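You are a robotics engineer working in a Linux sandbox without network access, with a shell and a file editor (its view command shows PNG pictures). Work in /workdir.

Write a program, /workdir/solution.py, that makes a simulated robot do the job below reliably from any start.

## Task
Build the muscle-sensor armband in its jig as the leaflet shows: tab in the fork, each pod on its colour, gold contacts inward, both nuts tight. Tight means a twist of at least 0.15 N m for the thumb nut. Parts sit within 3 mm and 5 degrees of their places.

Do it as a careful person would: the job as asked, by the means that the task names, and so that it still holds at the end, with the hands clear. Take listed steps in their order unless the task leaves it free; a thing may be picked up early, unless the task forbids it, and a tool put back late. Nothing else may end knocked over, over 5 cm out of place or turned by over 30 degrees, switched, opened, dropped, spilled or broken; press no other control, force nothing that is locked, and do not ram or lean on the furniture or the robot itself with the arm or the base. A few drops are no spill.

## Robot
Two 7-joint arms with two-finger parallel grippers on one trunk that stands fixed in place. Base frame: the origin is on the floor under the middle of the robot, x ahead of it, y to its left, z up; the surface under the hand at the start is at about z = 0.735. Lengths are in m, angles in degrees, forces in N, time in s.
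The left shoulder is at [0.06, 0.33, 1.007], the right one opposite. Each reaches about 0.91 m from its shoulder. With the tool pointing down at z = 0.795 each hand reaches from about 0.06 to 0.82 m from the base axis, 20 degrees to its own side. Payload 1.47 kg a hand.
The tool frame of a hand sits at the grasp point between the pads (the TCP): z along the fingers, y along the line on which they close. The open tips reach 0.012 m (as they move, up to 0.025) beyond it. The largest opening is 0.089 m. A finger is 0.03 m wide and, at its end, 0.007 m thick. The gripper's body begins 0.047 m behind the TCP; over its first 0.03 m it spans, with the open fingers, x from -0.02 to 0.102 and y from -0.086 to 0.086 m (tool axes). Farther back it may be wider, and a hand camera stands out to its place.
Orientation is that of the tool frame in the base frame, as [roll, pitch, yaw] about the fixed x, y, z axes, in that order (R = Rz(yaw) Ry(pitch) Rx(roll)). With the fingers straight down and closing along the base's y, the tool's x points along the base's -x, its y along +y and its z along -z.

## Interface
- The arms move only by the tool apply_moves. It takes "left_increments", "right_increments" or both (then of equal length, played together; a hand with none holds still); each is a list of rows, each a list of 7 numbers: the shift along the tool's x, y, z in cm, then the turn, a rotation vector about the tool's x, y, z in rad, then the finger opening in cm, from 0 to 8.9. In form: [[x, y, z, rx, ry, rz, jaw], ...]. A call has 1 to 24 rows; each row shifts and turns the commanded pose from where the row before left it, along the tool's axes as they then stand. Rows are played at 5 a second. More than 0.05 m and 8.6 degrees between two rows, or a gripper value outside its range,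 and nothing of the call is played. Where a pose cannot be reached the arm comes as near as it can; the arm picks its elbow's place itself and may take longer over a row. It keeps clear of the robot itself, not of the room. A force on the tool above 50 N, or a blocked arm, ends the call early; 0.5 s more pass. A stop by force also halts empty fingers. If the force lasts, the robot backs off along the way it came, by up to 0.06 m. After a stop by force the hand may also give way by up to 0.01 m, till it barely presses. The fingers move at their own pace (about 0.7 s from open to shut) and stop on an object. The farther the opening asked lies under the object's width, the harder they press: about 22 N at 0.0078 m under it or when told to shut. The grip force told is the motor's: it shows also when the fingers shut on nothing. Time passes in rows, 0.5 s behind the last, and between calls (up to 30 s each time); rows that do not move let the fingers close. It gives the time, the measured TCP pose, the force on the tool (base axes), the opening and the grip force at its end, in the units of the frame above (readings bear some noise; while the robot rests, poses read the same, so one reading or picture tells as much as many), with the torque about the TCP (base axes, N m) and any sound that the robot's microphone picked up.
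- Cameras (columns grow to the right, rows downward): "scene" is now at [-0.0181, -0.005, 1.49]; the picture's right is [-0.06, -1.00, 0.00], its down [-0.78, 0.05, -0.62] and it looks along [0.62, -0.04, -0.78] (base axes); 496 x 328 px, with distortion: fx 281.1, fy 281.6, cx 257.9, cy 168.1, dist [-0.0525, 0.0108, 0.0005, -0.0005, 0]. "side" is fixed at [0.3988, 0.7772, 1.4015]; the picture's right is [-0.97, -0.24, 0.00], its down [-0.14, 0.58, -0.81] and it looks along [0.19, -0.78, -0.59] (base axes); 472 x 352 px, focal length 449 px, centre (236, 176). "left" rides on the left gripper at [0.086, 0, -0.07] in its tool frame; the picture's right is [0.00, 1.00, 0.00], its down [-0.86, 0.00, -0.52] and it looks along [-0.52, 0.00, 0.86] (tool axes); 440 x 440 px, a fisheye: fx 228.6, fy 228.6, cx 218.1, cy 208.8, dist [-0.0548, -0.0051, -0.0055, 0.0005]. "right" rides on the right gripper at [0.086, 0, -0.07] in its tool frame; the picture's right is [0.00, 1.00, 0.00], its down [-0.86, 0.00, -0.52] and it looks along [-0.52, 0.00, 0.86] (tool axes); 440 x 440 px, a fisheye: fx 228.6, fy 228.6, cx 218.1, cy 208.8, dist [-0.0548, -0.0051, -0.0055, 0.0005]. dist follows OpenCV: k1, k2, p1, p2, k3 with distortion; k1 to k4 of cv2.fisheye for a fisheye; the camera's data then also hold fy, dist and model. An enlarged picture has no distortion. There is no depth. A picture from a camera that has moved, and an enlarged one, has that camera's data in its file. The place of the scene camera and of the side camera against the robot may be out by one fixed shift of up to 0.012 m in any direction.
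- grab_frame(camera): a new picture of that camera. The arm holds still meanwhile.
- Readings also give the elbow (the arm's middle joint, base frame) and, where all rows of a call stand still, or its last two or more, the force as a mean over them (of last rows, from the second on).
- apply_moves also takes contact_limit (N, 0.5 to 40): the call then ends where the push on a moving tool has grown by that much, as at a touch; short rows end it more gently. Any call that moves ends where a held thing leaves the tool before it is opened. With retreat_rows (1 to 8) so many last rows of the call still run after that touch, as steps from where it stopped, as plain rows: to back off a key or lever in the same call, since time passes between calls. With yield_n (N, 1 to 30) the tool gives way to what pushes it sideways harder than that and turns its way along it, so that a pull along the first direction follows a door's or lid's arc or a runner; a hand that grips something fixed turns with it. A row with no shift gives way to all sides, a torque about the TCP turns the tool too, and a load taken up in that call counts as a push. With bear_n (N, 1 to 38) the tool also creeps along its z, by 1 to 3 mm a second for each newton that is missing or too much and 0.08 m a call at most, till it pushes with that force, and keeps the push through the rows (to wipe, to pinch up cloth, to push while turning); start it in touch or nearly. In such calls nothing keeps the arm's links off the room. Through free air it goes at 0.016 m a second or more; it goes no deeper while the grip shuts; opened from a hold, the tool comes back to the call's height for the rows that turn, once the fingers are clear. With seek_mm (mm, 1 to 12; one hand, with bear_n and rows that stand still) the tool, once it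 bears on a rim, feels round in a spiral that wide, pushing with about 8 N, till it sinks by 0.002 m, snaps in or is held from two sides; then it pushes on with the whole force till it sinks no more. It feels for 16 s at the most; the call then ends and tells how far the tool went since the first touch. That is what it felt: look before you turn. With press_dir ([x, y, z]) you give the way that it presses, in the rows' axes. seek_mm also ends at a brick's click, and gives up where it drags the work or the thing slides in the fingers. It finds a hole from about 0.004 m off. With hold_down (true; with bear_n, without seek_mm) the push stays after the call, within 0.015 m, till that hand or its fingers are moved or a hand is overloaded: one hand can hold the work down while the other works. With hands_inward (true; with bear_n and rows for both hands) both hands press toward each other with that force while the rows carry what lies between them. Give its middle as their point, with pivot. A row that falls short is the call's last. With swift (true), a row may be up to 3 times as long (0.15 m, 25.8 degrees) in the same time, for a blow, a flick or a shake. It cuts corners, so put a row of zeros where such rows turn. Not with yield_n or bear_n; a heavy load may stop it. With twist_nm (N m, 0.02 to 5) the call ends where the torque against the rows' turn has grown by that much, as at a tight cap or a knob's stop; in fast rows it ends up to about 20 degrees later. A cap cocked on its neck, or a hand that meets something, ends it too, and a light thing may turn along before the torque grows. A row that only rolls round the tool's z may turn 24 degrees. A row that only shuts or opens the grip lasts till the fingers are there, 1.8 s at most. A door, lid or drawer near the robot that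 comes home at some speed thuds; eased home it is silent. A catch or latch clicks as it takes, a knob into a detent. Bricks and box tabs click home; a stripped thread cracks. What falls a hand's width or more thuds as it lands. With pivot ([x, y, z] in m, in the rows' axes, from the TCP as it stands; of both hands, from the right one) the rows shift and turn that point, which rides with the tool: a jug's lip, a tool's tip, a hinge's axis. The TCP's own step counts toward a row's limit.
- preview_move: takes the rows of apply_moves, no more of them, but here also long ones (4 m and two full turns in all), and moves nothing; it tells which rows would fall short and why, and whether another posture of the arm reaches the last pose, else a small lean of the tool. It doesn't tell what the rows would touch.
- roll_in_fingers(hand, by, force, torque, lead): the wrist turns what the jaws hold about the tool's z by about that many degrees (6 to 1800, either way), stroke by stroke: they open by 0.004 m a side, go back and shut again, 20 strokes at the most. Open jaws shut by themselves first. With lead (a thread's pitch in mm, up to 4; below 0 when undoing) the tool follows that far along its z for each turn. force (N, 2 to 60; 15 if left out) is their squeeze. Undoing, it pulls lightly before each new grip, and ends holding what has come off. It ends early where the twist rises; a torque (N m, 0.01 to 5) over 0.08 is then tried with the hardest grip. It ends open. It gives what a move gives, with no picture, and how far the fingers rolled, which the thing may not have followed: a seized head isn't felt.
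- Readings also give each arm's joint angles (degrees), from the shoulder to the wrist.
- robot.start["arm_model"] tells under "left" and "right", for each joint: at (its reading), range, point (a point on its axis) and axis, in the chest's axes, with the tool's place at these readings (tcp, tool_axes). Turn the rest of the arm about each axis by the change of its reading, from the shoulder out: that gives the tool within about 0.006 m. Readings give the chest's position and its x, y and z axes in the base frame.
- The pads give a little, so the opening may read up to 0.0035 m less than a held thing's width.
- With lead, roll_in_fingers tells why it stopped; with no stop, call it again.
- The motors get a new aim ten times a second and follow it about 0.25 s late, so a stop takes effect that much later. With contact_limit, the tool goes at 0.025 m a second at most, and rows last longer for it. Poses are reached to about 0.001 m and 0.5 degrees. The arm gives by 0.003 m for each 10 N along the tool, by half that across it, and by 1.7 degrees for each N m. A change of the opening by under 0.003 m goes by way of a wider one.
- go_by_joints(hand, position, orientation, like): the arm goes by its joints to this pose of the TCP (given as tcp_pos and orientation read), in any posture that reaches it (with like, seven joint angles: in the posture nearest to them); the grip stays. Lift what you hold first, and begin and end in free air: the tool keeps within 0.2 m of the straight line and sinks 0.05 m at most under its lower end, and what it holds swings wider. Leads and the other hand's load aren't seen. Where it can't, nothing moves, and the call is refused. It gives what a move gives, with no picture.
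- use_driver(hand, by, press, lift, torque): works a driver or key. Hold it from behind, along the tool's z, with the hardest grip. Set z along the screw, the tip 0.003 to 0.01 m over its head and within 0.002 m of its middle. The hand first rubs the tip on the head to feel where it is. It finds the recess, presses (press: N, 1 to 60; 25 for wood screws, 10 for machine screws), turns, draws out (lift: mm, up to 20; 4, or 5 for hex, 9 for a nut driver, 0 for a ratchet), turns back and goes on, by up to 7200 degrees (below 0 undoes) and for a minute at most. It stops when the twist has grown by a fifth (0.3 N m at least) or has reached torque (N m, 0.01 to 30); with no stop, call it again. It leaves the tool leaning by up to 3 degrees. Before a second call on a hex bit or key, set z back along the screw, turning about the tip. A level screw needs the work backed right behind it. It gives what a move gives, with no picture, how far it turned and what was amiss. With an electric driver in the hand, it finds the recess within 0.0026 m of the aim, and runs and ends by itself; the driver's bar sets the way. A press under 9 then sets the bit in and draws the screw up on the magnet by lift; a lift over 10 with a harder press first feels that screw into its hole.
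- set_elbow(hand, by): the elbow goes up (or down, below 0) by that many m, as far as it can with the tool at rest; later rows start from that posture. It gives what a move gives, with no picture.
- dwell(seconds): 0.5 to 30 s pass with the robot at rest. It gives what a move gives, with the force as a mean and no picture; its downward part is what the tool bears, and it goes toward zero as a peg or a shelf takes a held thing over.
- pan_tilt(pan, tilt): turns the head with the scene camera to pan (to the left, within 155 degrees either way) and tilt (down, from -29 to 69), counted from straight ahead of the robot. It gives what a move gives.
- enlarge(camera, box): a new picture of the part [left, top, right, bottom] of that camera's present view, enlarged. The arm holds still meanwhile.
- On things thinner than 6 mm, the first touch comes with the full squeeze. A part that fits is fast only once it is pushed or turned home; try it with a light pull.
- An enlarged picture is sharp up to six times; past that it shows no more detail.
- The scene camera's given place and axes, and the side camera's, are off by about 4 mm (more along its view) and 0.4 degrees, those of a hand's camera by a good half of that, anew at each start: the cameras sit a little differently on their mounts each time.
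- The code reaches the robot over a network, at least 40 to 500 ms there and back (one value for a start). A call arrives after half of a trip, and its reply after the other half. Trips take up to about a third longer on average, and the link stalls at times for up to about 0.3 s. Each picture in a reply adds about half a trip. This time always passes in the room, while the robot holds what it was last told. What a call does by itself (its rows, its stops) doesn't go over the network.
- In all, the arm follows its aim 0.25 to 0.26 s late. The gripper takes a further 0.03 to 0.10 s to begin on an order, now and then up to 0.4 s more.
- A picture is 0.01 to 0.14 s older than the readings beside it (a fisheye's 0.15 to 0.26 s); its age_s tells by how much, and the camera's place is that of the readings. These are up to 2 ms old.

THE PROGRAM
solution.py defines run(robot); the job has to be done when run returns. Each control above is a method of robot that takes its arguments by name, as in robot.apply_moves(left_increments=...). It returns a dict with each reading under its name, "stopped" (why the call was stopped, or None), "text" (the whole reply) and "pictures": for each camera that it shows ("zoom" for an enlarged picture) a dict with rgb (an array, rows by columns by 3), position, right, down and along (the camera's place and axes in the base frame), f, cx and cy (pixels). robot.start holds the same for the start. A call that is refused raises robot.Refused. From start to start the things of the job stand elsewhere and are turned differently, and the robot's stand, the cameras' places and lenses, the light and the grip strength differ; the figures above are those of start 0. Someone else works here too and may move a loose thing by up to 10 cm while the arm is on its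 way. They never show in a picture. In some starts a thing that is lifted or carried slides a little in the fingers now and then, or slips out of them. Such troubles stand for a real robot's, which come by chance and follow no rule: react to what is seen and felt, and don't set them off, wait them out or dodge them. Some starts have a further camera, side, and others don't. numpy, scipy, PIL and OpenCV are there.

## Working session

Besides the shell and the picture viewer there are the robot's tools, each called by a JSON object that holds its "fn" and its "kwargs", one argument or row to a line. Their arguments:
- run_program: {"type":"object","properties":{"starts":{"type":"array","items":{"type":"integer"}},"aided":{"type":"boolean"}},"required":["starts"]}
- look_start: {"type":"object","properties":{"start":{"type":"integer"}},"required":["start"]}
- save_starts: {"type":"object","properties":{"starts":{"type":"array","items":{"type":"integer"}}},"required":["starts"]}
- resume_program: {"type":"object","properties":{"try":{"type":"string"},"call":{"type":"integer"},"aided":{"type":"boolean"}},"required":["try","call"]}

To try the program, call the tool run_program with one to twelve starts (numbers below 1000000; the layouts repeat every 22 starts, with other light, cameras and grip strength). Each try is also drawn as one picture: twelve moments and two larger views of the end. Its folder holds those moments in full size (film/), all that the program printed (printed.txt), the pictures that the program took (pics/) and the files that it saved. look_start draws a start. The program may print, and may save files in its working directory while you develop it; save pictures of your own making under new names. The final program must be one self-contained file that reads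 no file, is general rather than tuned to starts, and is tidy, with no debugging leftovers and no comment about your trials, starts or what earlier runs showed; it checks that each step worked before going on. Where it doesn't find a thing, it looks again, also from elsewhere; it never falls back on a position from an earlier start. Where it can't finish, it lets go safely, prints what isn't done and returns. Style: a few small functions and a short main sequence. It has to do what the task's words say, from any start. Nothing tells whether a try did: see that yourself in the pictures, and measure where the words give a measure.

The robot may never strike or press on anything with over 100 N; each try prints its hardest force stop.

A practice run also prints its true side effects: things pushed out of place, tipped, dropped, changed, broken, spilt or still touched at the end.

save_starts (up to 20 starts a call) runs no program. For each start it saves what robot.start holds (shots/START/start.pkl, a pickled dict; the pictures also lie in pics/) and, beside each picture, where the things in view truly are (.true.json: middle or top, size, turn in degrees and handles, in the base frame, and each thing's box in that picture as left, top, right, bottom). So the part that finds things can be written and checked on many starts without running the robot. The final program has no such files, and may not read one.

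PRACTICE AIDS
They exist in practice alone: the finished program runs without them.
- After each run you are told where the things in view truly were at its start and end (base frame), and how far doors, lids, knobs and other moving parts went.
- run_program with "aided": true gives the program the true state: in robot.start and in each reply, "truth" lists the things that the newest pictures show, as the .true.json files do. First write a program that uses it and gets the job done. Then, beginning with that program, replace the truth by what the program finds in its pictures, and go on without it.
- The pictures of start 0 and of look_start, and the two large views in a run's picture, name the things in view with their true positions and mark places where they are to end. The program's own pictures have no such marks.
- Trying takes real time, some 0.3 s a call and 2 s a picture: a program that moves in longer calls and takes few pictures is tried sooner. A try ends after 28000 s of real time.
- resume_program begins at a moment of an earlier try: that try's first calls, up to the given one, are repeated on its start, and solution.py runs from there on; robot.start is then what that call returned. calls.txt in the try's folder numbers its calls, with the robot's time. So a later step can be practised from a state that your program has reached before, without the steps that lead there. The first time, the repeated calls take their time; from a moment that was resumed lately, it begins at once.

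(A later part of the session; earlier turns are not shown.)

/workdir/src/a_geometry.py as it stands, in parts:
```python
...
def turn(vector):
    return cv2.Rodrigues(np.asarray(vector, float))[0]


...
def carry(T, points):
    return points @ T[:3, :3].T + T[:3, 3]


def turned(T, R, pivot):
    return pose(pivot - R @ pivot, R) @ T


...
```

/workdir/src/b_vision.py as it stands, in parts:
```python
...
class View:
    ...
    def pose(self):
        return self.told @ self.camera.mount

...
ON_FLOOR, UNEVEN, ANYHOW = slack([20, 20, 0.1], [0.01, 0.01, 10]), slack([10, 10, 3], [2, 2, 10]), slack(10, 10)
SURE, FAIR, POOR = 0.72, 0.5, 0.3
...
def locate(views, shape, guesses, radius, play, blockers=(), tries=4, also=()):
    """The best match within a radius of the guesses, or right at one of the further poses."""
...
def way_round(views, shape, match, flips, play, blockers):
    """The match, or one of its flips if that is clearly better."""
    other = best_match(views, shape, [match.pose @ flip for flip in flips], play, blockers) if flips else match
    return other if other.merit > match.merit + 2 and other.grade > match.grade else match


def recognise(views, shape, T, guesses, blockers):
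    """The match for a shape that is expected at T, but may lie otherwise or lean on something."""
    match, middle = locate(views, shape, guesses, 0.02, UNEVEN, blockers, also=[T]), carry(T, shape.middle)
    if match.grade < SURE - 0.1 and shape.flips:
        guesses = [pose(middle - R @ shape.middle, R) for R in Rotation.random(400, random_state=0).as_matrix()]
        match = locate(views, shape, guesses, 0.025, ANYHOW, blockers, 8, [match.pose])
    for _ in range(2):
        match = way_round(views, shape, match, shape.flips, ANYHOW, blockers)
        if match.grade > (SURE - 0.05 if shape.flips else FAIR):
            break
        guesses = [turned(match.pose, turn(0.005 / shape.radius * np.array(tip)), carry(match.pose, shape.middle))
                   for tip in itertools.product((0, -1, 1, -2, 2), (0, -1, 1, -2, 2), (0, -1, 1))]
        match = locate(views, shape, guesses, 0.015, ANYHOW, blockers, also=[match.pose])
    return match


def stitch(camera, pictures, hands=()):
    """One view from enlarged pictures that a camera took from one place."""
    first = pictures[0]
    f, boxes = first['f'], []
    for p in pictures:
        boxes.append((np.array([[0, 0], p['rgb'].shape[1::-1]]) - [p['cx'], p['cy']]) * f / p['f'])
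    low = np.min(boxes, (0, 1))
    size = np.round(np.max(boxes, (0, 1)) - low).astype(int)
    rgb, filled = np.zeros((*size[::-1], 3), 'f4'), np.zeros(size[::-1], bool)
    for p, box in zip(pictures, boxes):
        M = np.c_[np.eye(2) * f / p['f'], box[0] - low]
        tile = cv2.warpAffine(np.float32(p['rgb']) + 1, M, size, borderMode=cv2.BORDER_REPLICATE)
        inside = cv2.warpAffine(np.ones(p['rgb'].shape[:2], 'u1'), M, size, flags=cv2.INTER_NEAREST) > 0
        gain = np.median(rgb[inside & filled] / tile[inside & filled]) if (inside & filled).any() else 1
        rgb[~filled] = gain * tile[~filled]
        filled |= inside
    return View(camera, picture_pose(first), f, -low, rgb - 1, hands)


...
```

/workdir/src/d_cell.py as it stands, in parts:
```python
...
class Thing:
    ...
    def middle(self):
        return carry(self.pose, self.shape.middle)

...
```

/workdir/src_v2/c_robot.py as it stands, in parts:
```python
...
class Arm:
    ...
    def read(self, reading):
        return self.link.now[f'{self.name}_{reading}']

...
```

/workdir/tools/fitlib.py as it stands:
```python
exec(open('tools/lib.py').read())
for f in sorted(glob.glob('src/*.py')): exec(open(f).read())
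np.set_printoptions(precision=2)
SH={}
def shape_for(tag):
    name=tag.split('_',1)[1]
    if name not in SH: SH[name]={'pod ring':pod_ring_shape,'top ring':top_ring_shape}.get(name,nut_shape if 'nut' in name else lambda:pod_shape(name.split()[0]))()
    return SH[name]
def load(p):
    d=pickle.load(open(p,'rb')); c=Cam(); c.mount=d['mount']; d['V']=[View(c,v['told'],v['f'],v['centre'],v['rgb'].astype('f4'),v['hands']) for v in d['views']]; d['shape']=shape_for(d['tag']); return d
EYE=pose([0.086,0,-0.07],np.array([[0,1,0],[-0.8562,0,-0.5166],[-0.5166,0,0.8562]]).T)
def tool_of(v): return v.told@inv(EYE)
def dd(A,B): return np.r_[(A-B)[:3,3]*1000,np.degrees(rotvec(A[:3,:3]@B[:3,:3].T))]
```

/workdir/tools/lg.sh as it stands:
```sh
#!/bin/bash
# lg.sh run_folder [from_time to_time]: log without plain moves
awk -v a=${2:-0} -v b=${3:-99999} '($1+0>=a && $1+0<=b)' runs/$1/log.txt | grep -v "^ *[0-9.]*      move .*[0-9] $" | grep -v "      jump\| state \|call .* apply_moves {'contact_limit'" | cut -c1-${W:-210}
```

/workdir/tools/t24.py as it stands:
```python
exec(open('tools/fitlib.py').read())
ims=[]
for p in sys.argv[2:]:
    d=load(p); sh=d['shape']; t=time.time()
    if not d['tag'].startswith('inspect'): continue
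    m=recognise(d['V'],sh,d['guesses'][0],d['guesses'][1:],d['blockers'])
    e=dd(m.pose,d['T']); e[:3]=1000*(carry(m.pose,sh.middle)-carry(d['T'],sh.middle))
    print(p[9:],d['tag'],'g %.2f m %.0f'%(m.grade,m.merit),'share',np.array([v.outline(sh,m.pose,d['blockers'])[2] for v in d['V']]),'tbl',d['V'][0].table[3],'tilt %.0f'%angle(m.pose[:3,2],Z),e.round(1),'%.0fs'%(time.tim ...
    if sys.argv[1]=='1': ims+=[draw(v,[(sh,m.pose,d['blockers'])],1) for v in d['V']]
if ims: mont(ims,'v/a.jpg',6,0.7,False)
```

View /workdir/v/a.jpg

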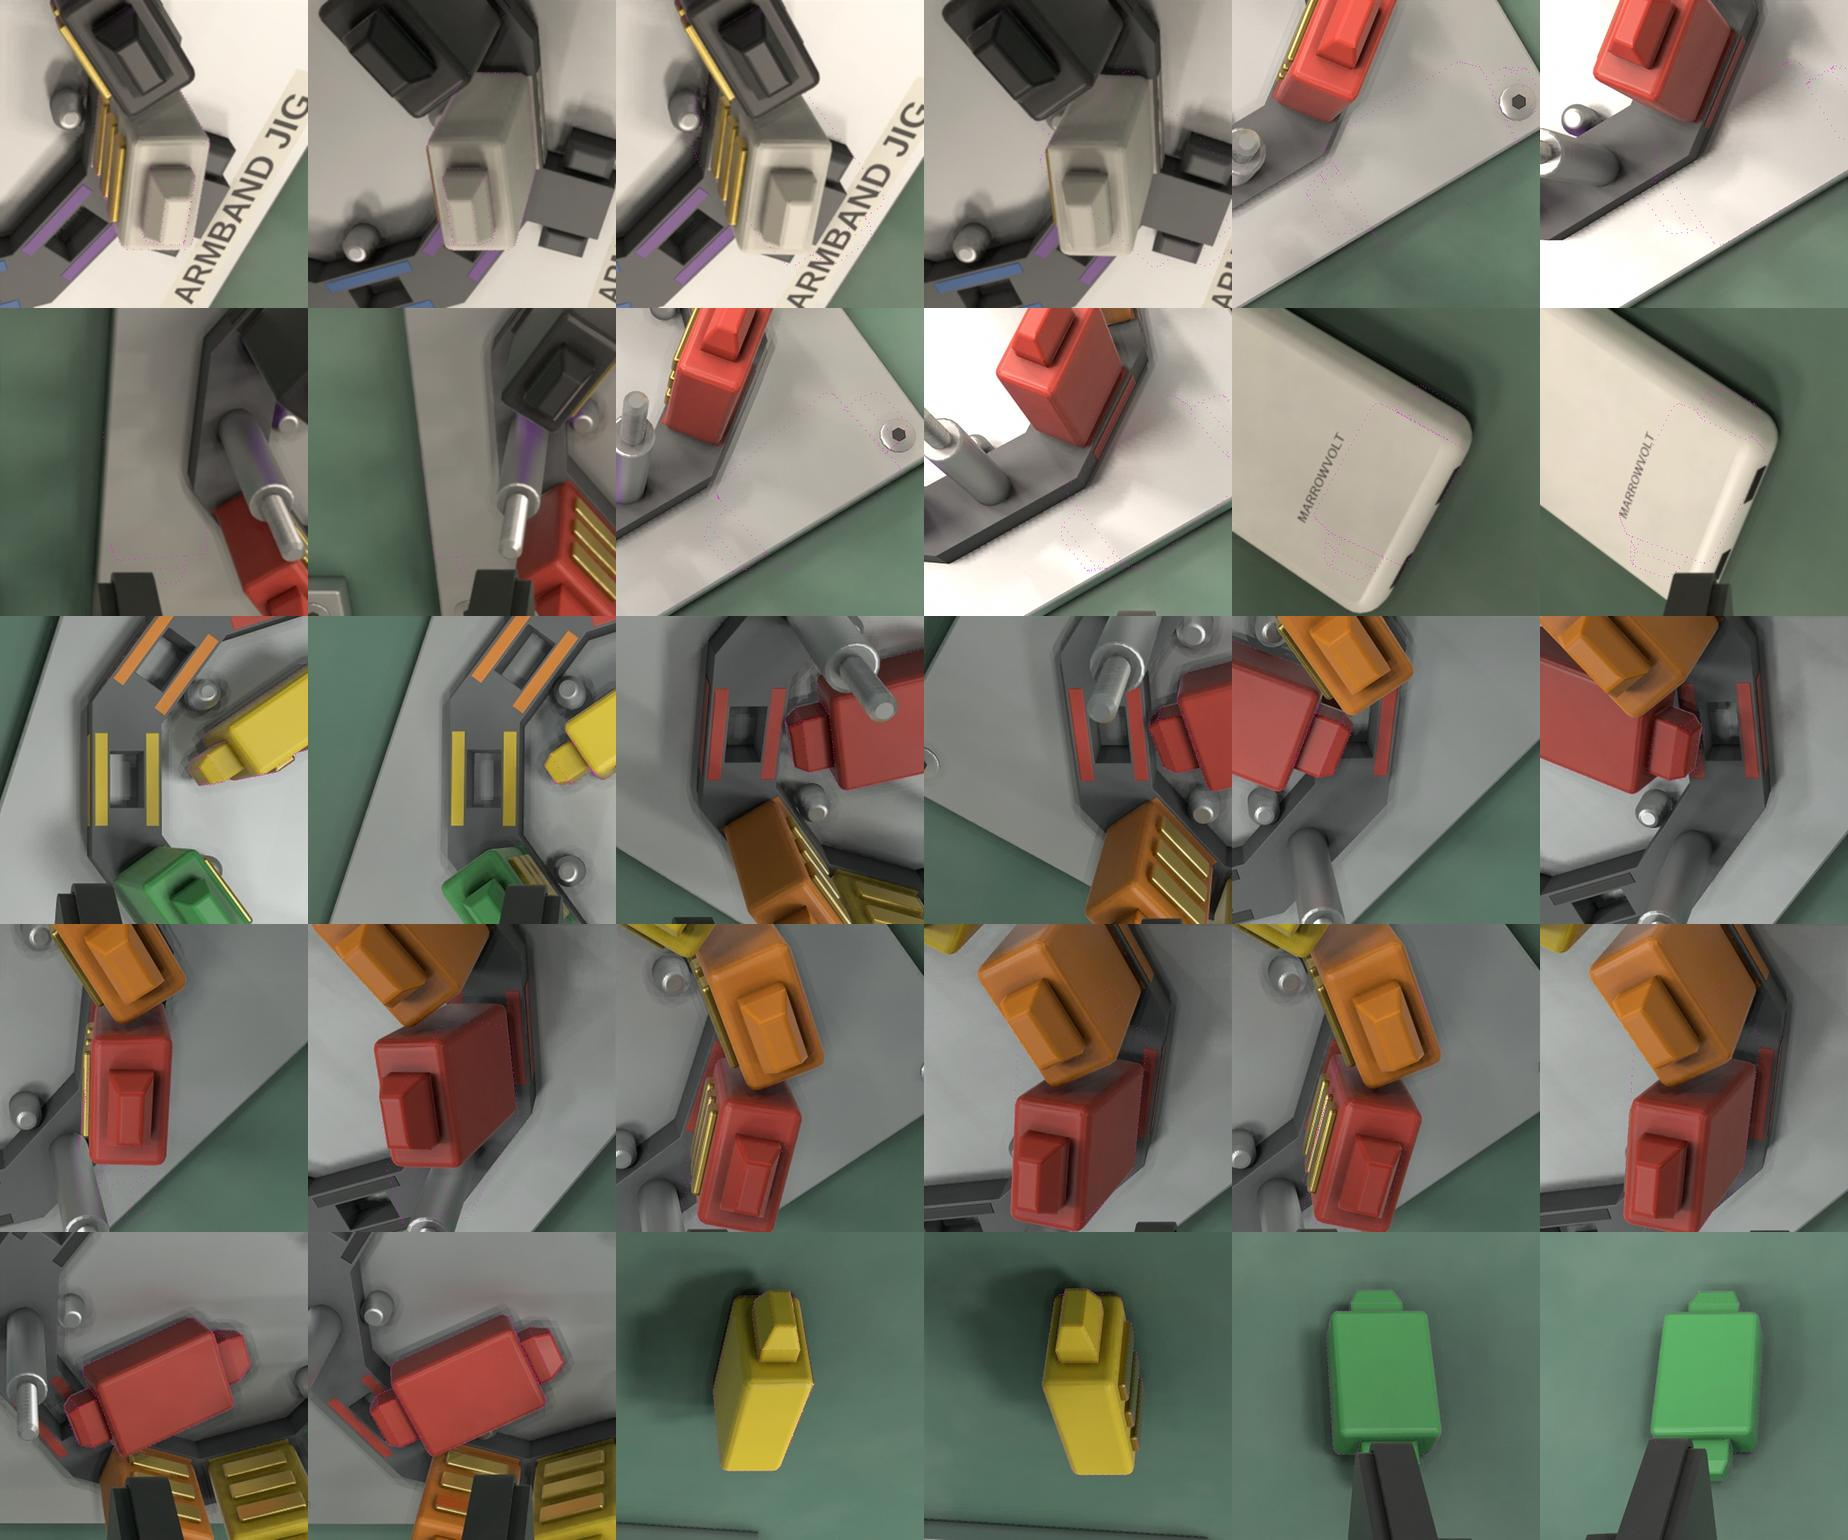

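```bash
cd /workdir && python3 - <<'EOF'
p='src/b_vision.py'; s=open(p).read()
a=s.index('def recognise('); b=s.index('def stitch(')
s=s[:a]+'''def tipped(shape, T):
    """The poses that tip a shape a little to all sides."""
    return [turned(T, turn(0.005 / shape.radius * np.array(tip)), carry(T, shape.middle))
            for tip in itertools.product((0, -1, 1, -2, 2), (0, -1, 1, -2, 2), (0, -1, 1))]


def tumbled(shape, T):
    """Poses of all orientations about a shape's middle."""
    return [pose(carry(T, shape.middle) - R @ shape.middle, R) for R in Rotation.random(500, random_state=0).as_matrix()]


def recognise(views, shape, expected, guesses, blockers):
    """The match for a shape that should be in an expected pose, but may lie otherwise or lean on something."""
    match, good = locate(views, shape, guesses, 0.02, UNEVEN, blockers, also=expected), 0.66 if shape.flips else FAIR
    for vary, anew in ((tipped, True), (tumbled if shape.flips else tipped, False), (tipped, False), (None, False)):
        match = way_round(views, shape, match, shape.flips, UNEVEN, blockers)
        if match.grade > good or vary is None:
            return match
        guesses = vary(shape, expected[0] if anew else match.pose)
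        match = locate(views, shape, guesses, 0.025, ANYHOW, blockers, 6, [match.pose])


'''+s[b:]
open(p,'w').write(s)
EOF
sed -i "s/m=recognise(d\['V'\],sh,d\['guesses'\]\[0\],d\['guesses'\]\[1:\]/m=recognise(d['V'],sh,d['guesses'][:1],d['guesses']/" tools/t24.py
export OMP_NUM_THREADS=1; (python3 tools/t24.py 0 runs/013_start[12]/o*.pkl > v/t24a.txt &  python3 tools/t24.py 0 runs/013_start[34]/o*.pkl > v/t24b.txt; wait); cat v/t24a.txt v/t24b.txt | awk '{for(i=1;i<=NF;i++) if($i=="g") g=$(i+1); if (g<0.7 || /<<</) print}'
```

```text
start1/o018.pkl inspect_purple pod g 0.66 m 103 share [1. 1.] tbl 2.5 tilt 0 [ 0.1 -0.1  0.1 -0.2 -0.1 -0.2] 6s 
start1/o022.pkl inspect_pod ring g 0.58 m 554 share [0.9  0.98] tbl 2.5 tilt 0 [-0.  0. -0. -0.  0.  0.] 9s 
start1/o057.pkl inspect_white pod g 0.76 m 71 share [0.92 0.98] tbl 0.8 tilt 0 [  19.4  -26.8    6.6  -39.3 -116.3   58.6] 8s <<<
start1/o059.pkl inspect_white pod g 0.24 m 40 share [1.   0.84] tbl 2.5 tilt 99 [  16.5    3.7   32.     9.5   26.7 -159.8] 31s <<<
start1/o061.pkl inspect_white pod g 0.27 m 48 share [0.56 0.54] tbl 2.5 tilt 85 [-17.    2.    4.6   4.5  47.    4.9] 34s <<<
start1/o063.pkl inspect_white pod g 0.76 m 74 share [0.92 0.96] tbl 0.8 tilt 0 [  15.8  -22.6   -4.3   31.8  -59.9 -103.3] 15s <<<
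start1/o065.pkl inspect_white pod g 0.24 m 48 share [0.74 0.55] tbl 2.5 tilt 104 [  30.2    1.1    4.8   22.5   37.7 -154.4] 33s <<<
start1/o067.pkl inspect_white pod g 0.35 m 68 share [1.   0.96] tbl 2.5 tilt 102 [  0.   -2.9   7.  -16.2   0.3   4.7] 25s <<<
start2/o020.pkl inspect_pod ring g 0.59 m 541 share [0.94 0.98] tbl 2.5 tilt 0 [-0. -0.  0.  0. -0. -0.] 7s 
start2/o022.pkl inspect_pod ring g 0.62 m 560 share [0.81 0.87] tbl 2.5 tilt 0 [-0. -0.  0. -0. -0. -0.] 7s 
start2/o033.pkl inspect_yellow pod g 0.44 m 21 share [0.56 0.38] tbl 0.8 tilt 72 [-35.2 -31.9  25.1 -34.2 -88.3  60.9] 22s <<<
start2/o045.pkl inspect_yellow pod g 0.87 m 100 share [1. 1.] tbl 2.5 tilt 91 [  0.   -0.    0.  177.9  26.3   1.6] 4s <<<
start2/o047.pkl inspect_yellow pod g 0.83 m 92 share [1. 1.] tbl 2.5 tilt 90 [  0.   -0.    0.1 177.9  27.2   0.9] 4s <<<
start2/o065.pkl inspect_red pod g 0.60 m 48 share [0.51 0.43] tbl 0.8 tilt 85 [ -2.8  -0.3   3.1  48.1 -34.3  17.4] 29s <<<
start2/o082.pkl inspect_red pod g 0.77 m 54 share [0.88 0.89] tbl 2.5 tilt 165 [   4.6    9.9   19.5  124.5   44.3 -115.2] 26s <<<
start2/o084.pkl inspect_red pod g 0.82 m 75 share [0.9  0.86] tbl 2.5 tilt 14 [  5.1   2.4   5.6 105.4  -0.1  61.6] 13s <<<
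start2/o086.pkl inspect_red pod g 0.85 m 79 share [0.91 0.86] tbl 2.5 tilt 12 [-1.1  1.3 -0.5  5.6  4.  -1.3] 14s <<<
start2/o091.pkl inspect_red pod g 0.76 m 70 share [0.36 0.45] tbl 2.5 tilt 106 [-0.   0.7  0.3  4.8  0.6 -2.5] 35s <<<
start3/o020.pkl inspect_pod ring g 0.64 m 657 share [0.98 0.89] tbl 2.5 tilt 0 [ 0. -0. -0. -0.  0.  0.] 10s 
start3/o024.pkl inspect_green pod g 0.87 m 125 share [0.69 0.77] tbl 2.5 tilt 90 [ -0.1   0.2   0.2   0.6  -0.3 179.9] 5s <<<
start3/o029.pkl inspect_green pod g 0.89 m 127 share [0.84 0.86] tbl 2.5 tilt 179 [  0.    0.1   0.3 109.1 143.   -2.2] 6s <<<
start3/o049.pkl inspect_red pod g 0.69 m 62 share [1. 1.] tbl 2.5 tilt 1 [ 0.   0.   0.3 -0.1 -0.3 -0.9] 6s 
start3/o086.pkl inspect_first nut g 0.42 m 22 share [0.95 0.82] tbl 2.5 tilt 108 [-21.9 -23.2 -54.8 -50.  -46.5 -80.6] 23s <<<
start3/o088.pkl inspect_first nut g 0.08 m 1 share [0.12 0.15] tbl 0.8 tilt 77 [  0.9   0.   11.1 118.6  73.2  48.8] 20s <<<
start3/o090.pkl inspect_first nut g 0.00 m 0 share [0.02 0.08] tbl 2.5 tilt 17 [-32.3  11.1 -25.2 -27.2 103.1  19.4] 23s <<<
start3/o092.pkl inspect_first nut g 0.35 m 22 share [1. 1.] tbl 0.8 tilt 65 [-31.1  15.7  22.2 149.  -33.   14.6] 18s <<<
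start3/o094.pkl inspect_first nut g 0.11 m 1 share [0.11 0.11] tbl 0.8 tilt 66 [  -8.9  -47.1   -2.2  -49.2  -78.7 -111.7] 14s <<<
start3/o096.pkl inspect_first nut g 0.48 m 28 share [0.67 0.34] tbl 2.5 tilt 74 [  12.2    1.8   26.9 -166.3   -5.6   48.7] 15s <<<
start3/o098.pkl inspect_first nut g 0.31 m 23 share [1. 1.] tbl 2.5 tilt 66 [ -0.3  -0.6  -2.1 141.5 -30.4  97.5] 16s <<<
start3/o100.pkl inspect_first nut g 0.00 m 0 share [0 0] tbl 0.8 tilt 0 [ 27.8  22.9 -50.7  49.8  44.1  27.7] 12s <<<
start3/o102.pkl inspect_first nut g 0.45 m 27 share [0.89 0.86] tbl 2.5 tilt 42 [  -0.6   26.4  -22.2  -26.1  -31.9 -147.9] 21s <<<
start3/o104.pkl inspect_first nut g 0.00 m 0 share [0 0] tbl 0.8 tilt 0 [ 31.2  -2.5 -52.  -15.2 -11.   53.1] 14s <<<
start4/o020.pkl inspect_pod ring g 0.62 m 561 share [0.94 0.98] tbl 2.5 tilt 0 [-0. -0. -0. -0. -0. -0.] 10s 
start4/o022.pkl inspect_pod ring g 0.62 m 549 share [0.8  0.87] tbl 2.5 tilt 0 [-0. -0. -0.  0.  0. -0.] 10s 
start4/o047.pkl inspect_black pod g 0.69 m 63 share [0.98 1.  ] tbl 0.8 tilt 2 [ 0.3 -0.2  0.1 -0.3 -0.3 -0.2] 6s 
start4/o049.pkl inspect_white pod g 0.66 m 76 share [1. 1.] tbl 2.5 tilt 1 [-0.  -0.   0.  -0.3 -0.2 -0. ] 5s 
start4/o077.pkl inspect_second nut g 0.91 m 71 share [1. 1.] tbl 2.5 tilt 0 [ 0.  -0.   0.   0.2 -0.7 -4.9] 2s <<<
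```

```bash
cd /workdir && for s in 1 2 3 4; do echo "== $s"; grep "  found\|sought\|SEEK" runs/013_start$s/log.txt | awk '{printf "%s %s %s %s %s %s| ", $1,$3,$5,$6,$7,$8} END {print ""}' | fold -w 240; done; W=200 tools/lg.sh 013_start3 1380 1700 | head -50
```

```text
== 1
110.0 pod 0.84 (654.5 338.7 735.2|yaw| 110.0 green 0.81 (803.7 20.5 735.2|yaw| 110.0 yellow 0.65 (641.8 155.6 743.2|yaw| 110.0 orange 0.82 (420.0 -125.1 735.2|yaw| 110.0 red 0.89 (717.4 -53.0 735.2|yaw| 110.0 black 0.64 (545.2 -103.4 735.2|
yaw| 110.0 white 0.72 (572.3 142.7 735.2|yaw| 110.0 purple 0.90 (687.7 54.8 743.2|yaw| 110.0 blue 0.74 (527.7 9.1 735.2|yaw| 110.0 top 0.98 (723.4 -278.9 735.2|yaw| 110.0 first 0.92 (517.9 56.8 735.2|yaw| 110.0 second 0.85 (575.7 54.1 735.2
|yaw| 968.7 white 0.54 (729.2 29.7 743.2|yaw| 1058.5 white 0.89 (655.8 83.7 743.2|yaw| 1121.8 white 0.55 (729.1 29.7 743.2|yaw| 1183.7 white 0.53 (939.9 409.1 744.5|yaw| 1245.5 white 0.51 (883.1 647.6 744.5|yaw| 
== 2
111.9 pod 0.79 (600.4 458.1 735.0|yaw| 111.9 green 0.69 (626.2 175.5 743.0|yaw| 111.9 yellow 0.69 (821.1 -43.9 735.0|yaw| 111.9 orange 0.87 (651.7 -74.5 735.0|yaw| 111.9 red 0.72 (626.7 321.4 735.0|yaw| 111.9 black 0.83 (702.7 163.5 743.0|y
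aw| 111.9 white 0.64 (762.9 544.5 735.0|yaw| 111.9 purple 0.68 (888.7 475.2 735.0|yaw| 111.9 blue 0.76 (475.2 -23.9 735.0|yaw| 111.9 top 0.93 (460.8 122.9 735.0|yaw| 111.9 first 0.88 (664.2 -186.4 735.0|yaw| 111.9 second 0.88 (473.6 -82.6 7
35.0|yaw| 535.1 yellow 0.69 (689.7 209.9 756.0|yaw| 662.0 yellow 0.72 (370.7 168.2 748.0|yaw| 760.6 yellow 0.64 (486.9 254.8 748.0|yaw| 845.8 yellow 0.62 (499.6 332.5 748.0|yaw| 1517.5 red 0.53 (695.6 168.0 743.0|yaw| 1579.8 red 0.56 (695.8
 168.1 743.0|yaw| 
== 3
112.4 pod 0.85 (610.1 303.2 735.0|yaw| 112.4 green 0.72 (566.8 484.9 735.0|yaw| 112.4 yellow 0.64 (741.3 69.4 735.0|yaw| 112.4 orange 0.75 (638.1 -299.3 735.0|yaw| 112.4 red 0.68 (775.3 125.2 735.0|yaw| 112.4 black 0.78 (470.8 43.4 735.0|ya
w| 112.4 white 0.68 (585.9 35.5 735.0|yaw| 112.4 purple 0.84 (497.9 300.2 735.0|yaw| 112.4 blue 0.85 (434.0 -5.7 735.0|yaw| 112.4 top 0.91 (497.1 -121.4 735.0|yaw| 112.4 first 0.88 (606.4 -60.3 735.0|yaw| 112.4 second 0.83 (771.9 -246.8 735
.0|yaw| 251.9 yellow 0.75 (779.1 7.7 744.3|yaw| 373.6 green 0.72 (605.0 434.1 744.3|yaw| 1494.8 first 0.63 (821.9 691.6 735.0|yaw| 1534.5 first 0.53 (562.1 96.2 743.0|yaw| 1579.5 first 0.53 (795.0 698.6 735.0|yaw| 1621.3 first 0.57 (787.7 7
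34.8 735.0|yaw| 1659.3 first 0.47 (562.1 73.4 743.0|yaw| 1698.2 first 0.47 (874.7 466.6 735.0|yaw| 1735.8 first 0.42 (562.4 126.7 743.0|yaw| 1735.8 first 0.4226179145056574 (562.4 126.7 743.0|yaw| 1766.5 0.58 214.8 735.0|yaw 0.0 tilt| 1801.
0 first 0.38 (562.4 26.9 743.0|yaw| 1801.0 first 0.381599613416903 (562.4 26.9 743.0|yaw| 1849.1 0.56 425.8 735.0|yaw 0.5 tilt| 1883.3 first 0.38 (711.9 26.9 743.0|yaw| 1883.3 first 0.37843267566996464 (711.9 26.9 743.0|yaw| 1910.4 0.50 215
.7 735.0|yaw -0.5 tilt| 
== 4
102.9 pod 0.84 (631.1 284.9 735.0|yaw| 102.9 green 0.75 (704.2 494.9 735.0|yaw| 102.9 yellow 0.84 (561.3 69.4 743.0|yaw| 102.9 orange 0.92 (633.6 -291.3 735.0|yaw| 102.9 red 0.88 (766.3 1.3 735.0|yaw| 102.9 black 0.62 (608.0 -353.0 735.0|ya
w| 102.9 white 0.64 (693.2 103.1 743.0|yaw| 102.9 purple 0.89 (500.7 202.6 735.0|yaw| 102.9 blue 0.77 (474.2 -255.3 735.0|yaw| 102.9 top 0.95 (642.7 -61.5 735.0|yaw| 102.9 first 0.84 (815.1 -260.5 735.0|yaw| 102.9 second 0.93 (475.8 -123.6 
735.0|yaw| 936.5 top 0.97 (650.9 -56.1 735.0|yaw| 
1382.7   inspect top ring o081 g0.84 m454 (655.6 101.1 789.0|yaw 90.3 tilt 0.1) d[-0.4  0.2 -0.5] r[-0.1  0.2  0. ]
1382.7 RESULT top ring done (655.6 101.1 789.0|yaw 90.3 tilt 0.1)
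1392.0 survey o082 real 22 total 2425
1392.0   plan first nut ('right', '(0.0 0.0 29.0|yaw -0.0 tilt 0.0)', 0.0218, '(606.4 -60.3 764.0|yaw -1.0 tilt 0.0)') real 3.5
1392.0 TRANSFER first nut seat (606.4 -60.3 735.0|yaw -1.0 tilt 0.0)
1392.0   plan first nut ('right', '(0.0 0.0 29.0|yaw -0.0 tilt 0.0)', 0.0218, '(606.4 -60.3 764.0|yaw -1.0 tilt 0.0)') real 2.9
1411.7   inspect first nut o083 g0.83 m61 (605.8 -60.5 735.2|yaw -0.2 tilt 0.8) d[-0.6 -0.2  0.2] r[-0.6 -0.6  0.8]
1411.7   plan first nut ('right', '(0.0 0.0 29.0|yaw -0.0 tilt 0.0)', 0.0218, '(605.5 -60.3 764.2|yaw -0.2 tilt 0.8)') real 6.6
1430.7   measure first nut o084 g0.62 m34 g0.62 m34 (655.9 48.6 821.9|yaw 0.5 tilt 0.8) in tool d[-0.6 -0.5  0.2] r[ 0.3 -0.9 -0.2]
1437.9      move 653 right 1 {'step': 0.001, 'contact_limit': 4} (657.9 45.2 839.1|yaw 0.0 tilt 0.9) d[ 0.6 -1.3 11.2] r[ 0.1 -0.1 -0. ] F [-0.8, 0.3, -0.3] gap 22.1 23.1 ey -0.18 q3 2 q7 33 STOP
1437.9   lower: left 9.2
1442.5   measure first nut o085 g0.64 m37 g0.64 m37 (656.4 47.8 821.9|yaw 0.7 tilt 0.4) in tool d[-0.2  0.2  0.4] r[ 0.1 -0.1 -0.4]
1449.8      move 660 right 1 {'step': 0.001, 'contact_limit': 4} (657.6 46.9 838.6|yaw -0.5 tilt 0.8) d[ 0.1  0.1 10.4] r[ 0.3  0.1 -0.1] F [-0.4, -0.6, 0.1] gap 22.1 23.7 ey -0.19 q3 2 q7 34 STOP
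1449.8   lower: left 8.4
1468.9    call 661 roll_in_fingers {'hand': 'right', 'by': 1800, 'force': 15, 'torque': 0.25, 'lead': 0.8} stopped: the grip shut on nothing | fingers rolled: 130.0 / strokes: 2 / stopped: the grip sh
1479.4   inspect first nut o086 g0.23 m-12 g0.38 m12 g0.35 m6 g0.38 m5 (674.7 85.8 800.0|yaw 26.0 tilt 56.0) d[18.4 37.9  0.6] r[-41.  -38.4  10.6]
1479.4 TROUBLE the first nut is not where it seemed to be
1494.8 survey o087 real 32 total 2617
1494.8   found first nut 0.63 (821.9 691.6 735.0|yaw 0.7 tilt 0.0)
1494.8   plan first nut ('left', '(-4.8 -2.8 33.4|yaw 30.0 tilt 30.0)', 0.0218, '(816.3 688.3 768.2|yaw 30.8 tilt 32.0)') real 0.8
1494.8 TRANSFER first nut seat (821.9 691.6 735.0|yaw 0.7 tilt 0.0)
1494.8   plan first nut ('left', '(-4.8 -2.8 33.4|yaw 30.0 tilt 30.0)', 0.0218, '(816.3 688.3 768.2|yaw 30.8 tilt 32.0)') real 0.5
1520.2   inspect first nut o088 g0.00 m-43 g0.00 m-17 g0.09 m-1 g0.12 m0 (787.3 668.5 720.8|yaw -13.7 tilt 64.3) d[-34.6 -23.1 -14.2] r[-47.3 -45.1 -33.2]
1520.2 TROUBLE the first nut is not where it seemed to be
1534.5 survey o089 real 25 total 2694
1534.5   found first nut 0.53 (562.1 96.2 743.0|yaw 0.6 tilt 0.0)
1534.5   plan first nut ('left', '(-1.3 0.0 32.2|yaw -0.0 tilt 15.0)', 0.0218, '(560.9 96.2 775.2|yaw 0.6 tilt 15.0)') real 2.7
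1534.5 TRANSFER first nut seat (562.1 96.2 743.0|yaw 0.6 tilt 0.0)
1534.5   plan first nut ('left', '(-1.3 0.0 32.2|yaw -0.0 tilt 15.0)', 0.0218, '(560.9 96.2 775.2|yaw 0.6 tilt 15.0)') real 3.8
1564.2   inspect first nut o090 g0.00 m-inf g0.25 m-2 g0.21 m-6 g0.15 m-7 (625.8 83.4 803.2|yaw -143.0 tilt 58.2) d[ 63.7 -12.9  60.2] r[  25.8 -119.2   -6.6]
1564.2 TROUBLE the first nut is not where it seemed to be
1579.5 survey o091 real 21 total 2784
1579.5   found first nut 0.53 (795.0 698.6 735.0|yaw -0.6 tilt 0.0)
1579.5   plan first nut ('left', '(-5.6 0.0 33.4|yaw 180.0 tilt 30.0)', 0.0218, '(789.4 698.7 768.4|yaw 179.4 tilt 30.0)') real 0.5
1579.5 TRANSFER first nut seat (795.0 698.6 735.0|yaw -0.6 tilt 0.0)
1579.5   plan first nut ('left', '(-5.6 0.0 33.4|yaw 180.0 tilt 30.0)', 0.0218, '(789.4 698.7 768.4|yaw 179.4 tilt 30.0)') real 0.5
1605.4   inspect first nut o092 g0.15 m-4 g0.20 m7 g0.21 m5 g0.26 m11 (827.8 676.4 725.8|yaw 7.6 tilt 85.9) d[ 32.9 -22.2  -9.1] r[-93.  -14.5  -3.3]
1605.4 TROUBLE the first nut is not where it seemed to be
1621.3 survey o093 real 29 total 2874
1621.3   found first nut 0.57 (787.7 734.8 735.0|yaw 0.6 tilt 0.0)
1621.3   plan first nut ('left', '(-4.8 -2.8 33.4|yaw 30.0 tilt 30.0)', 0.0218, '(782.9 732.0 768.4|yaw 30.6 tilt 30.0)') real 0.3
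1621.3 TRANSFER first nut seat (787.7 734.8 735.0|yaw 0.6 tilt 0.0)
1621.3   plan first nut ('left', '(-4.8 -2.8 33.4|yaw 30.0 tilt 30.0)', 0.0218, '(782.9 732.0 768.4|yaw 30.6 tilt 30.0)') real 0.3
1645.1   inspect first nut o094 g0.00 m-49 g0.00 m-43 g0.00 m-40 g0.00 m-27 (755.8 765.2 717.4|yaw 9.1 tilt 31.4) d[-31.9  30.4 -17.6] r[17.8 25.9  3.9]
1645.1 TROUBLE the first nut is not where it seemed to be
1659.3 survey o095 real 20 total 2943
1659.3   found first nut 0.47 (562.1 73.4 743.0|yaw -0.3 tilt 0.0)
1659.3   plan first nut ('left', '(0.0 0.0 29.0|yaw 30.0 tilt 0.0)', 0.0218, '(562.1 73.4 772.0|yaw 29.7 tilt 0.0)') real 1.2
1659.3 TRANSFER first nut seat (562.1 73.4 743.0|yaw -0.3 tilt 0.0)
1659.3   plan first nut ('left', '(0.0 0.0 29.0|yaw 30.0 tilt 0.0)', 0.0218, '(562.1 73.4 772.0|yaw 29.7 tilt 0.0)') real 1.3
```

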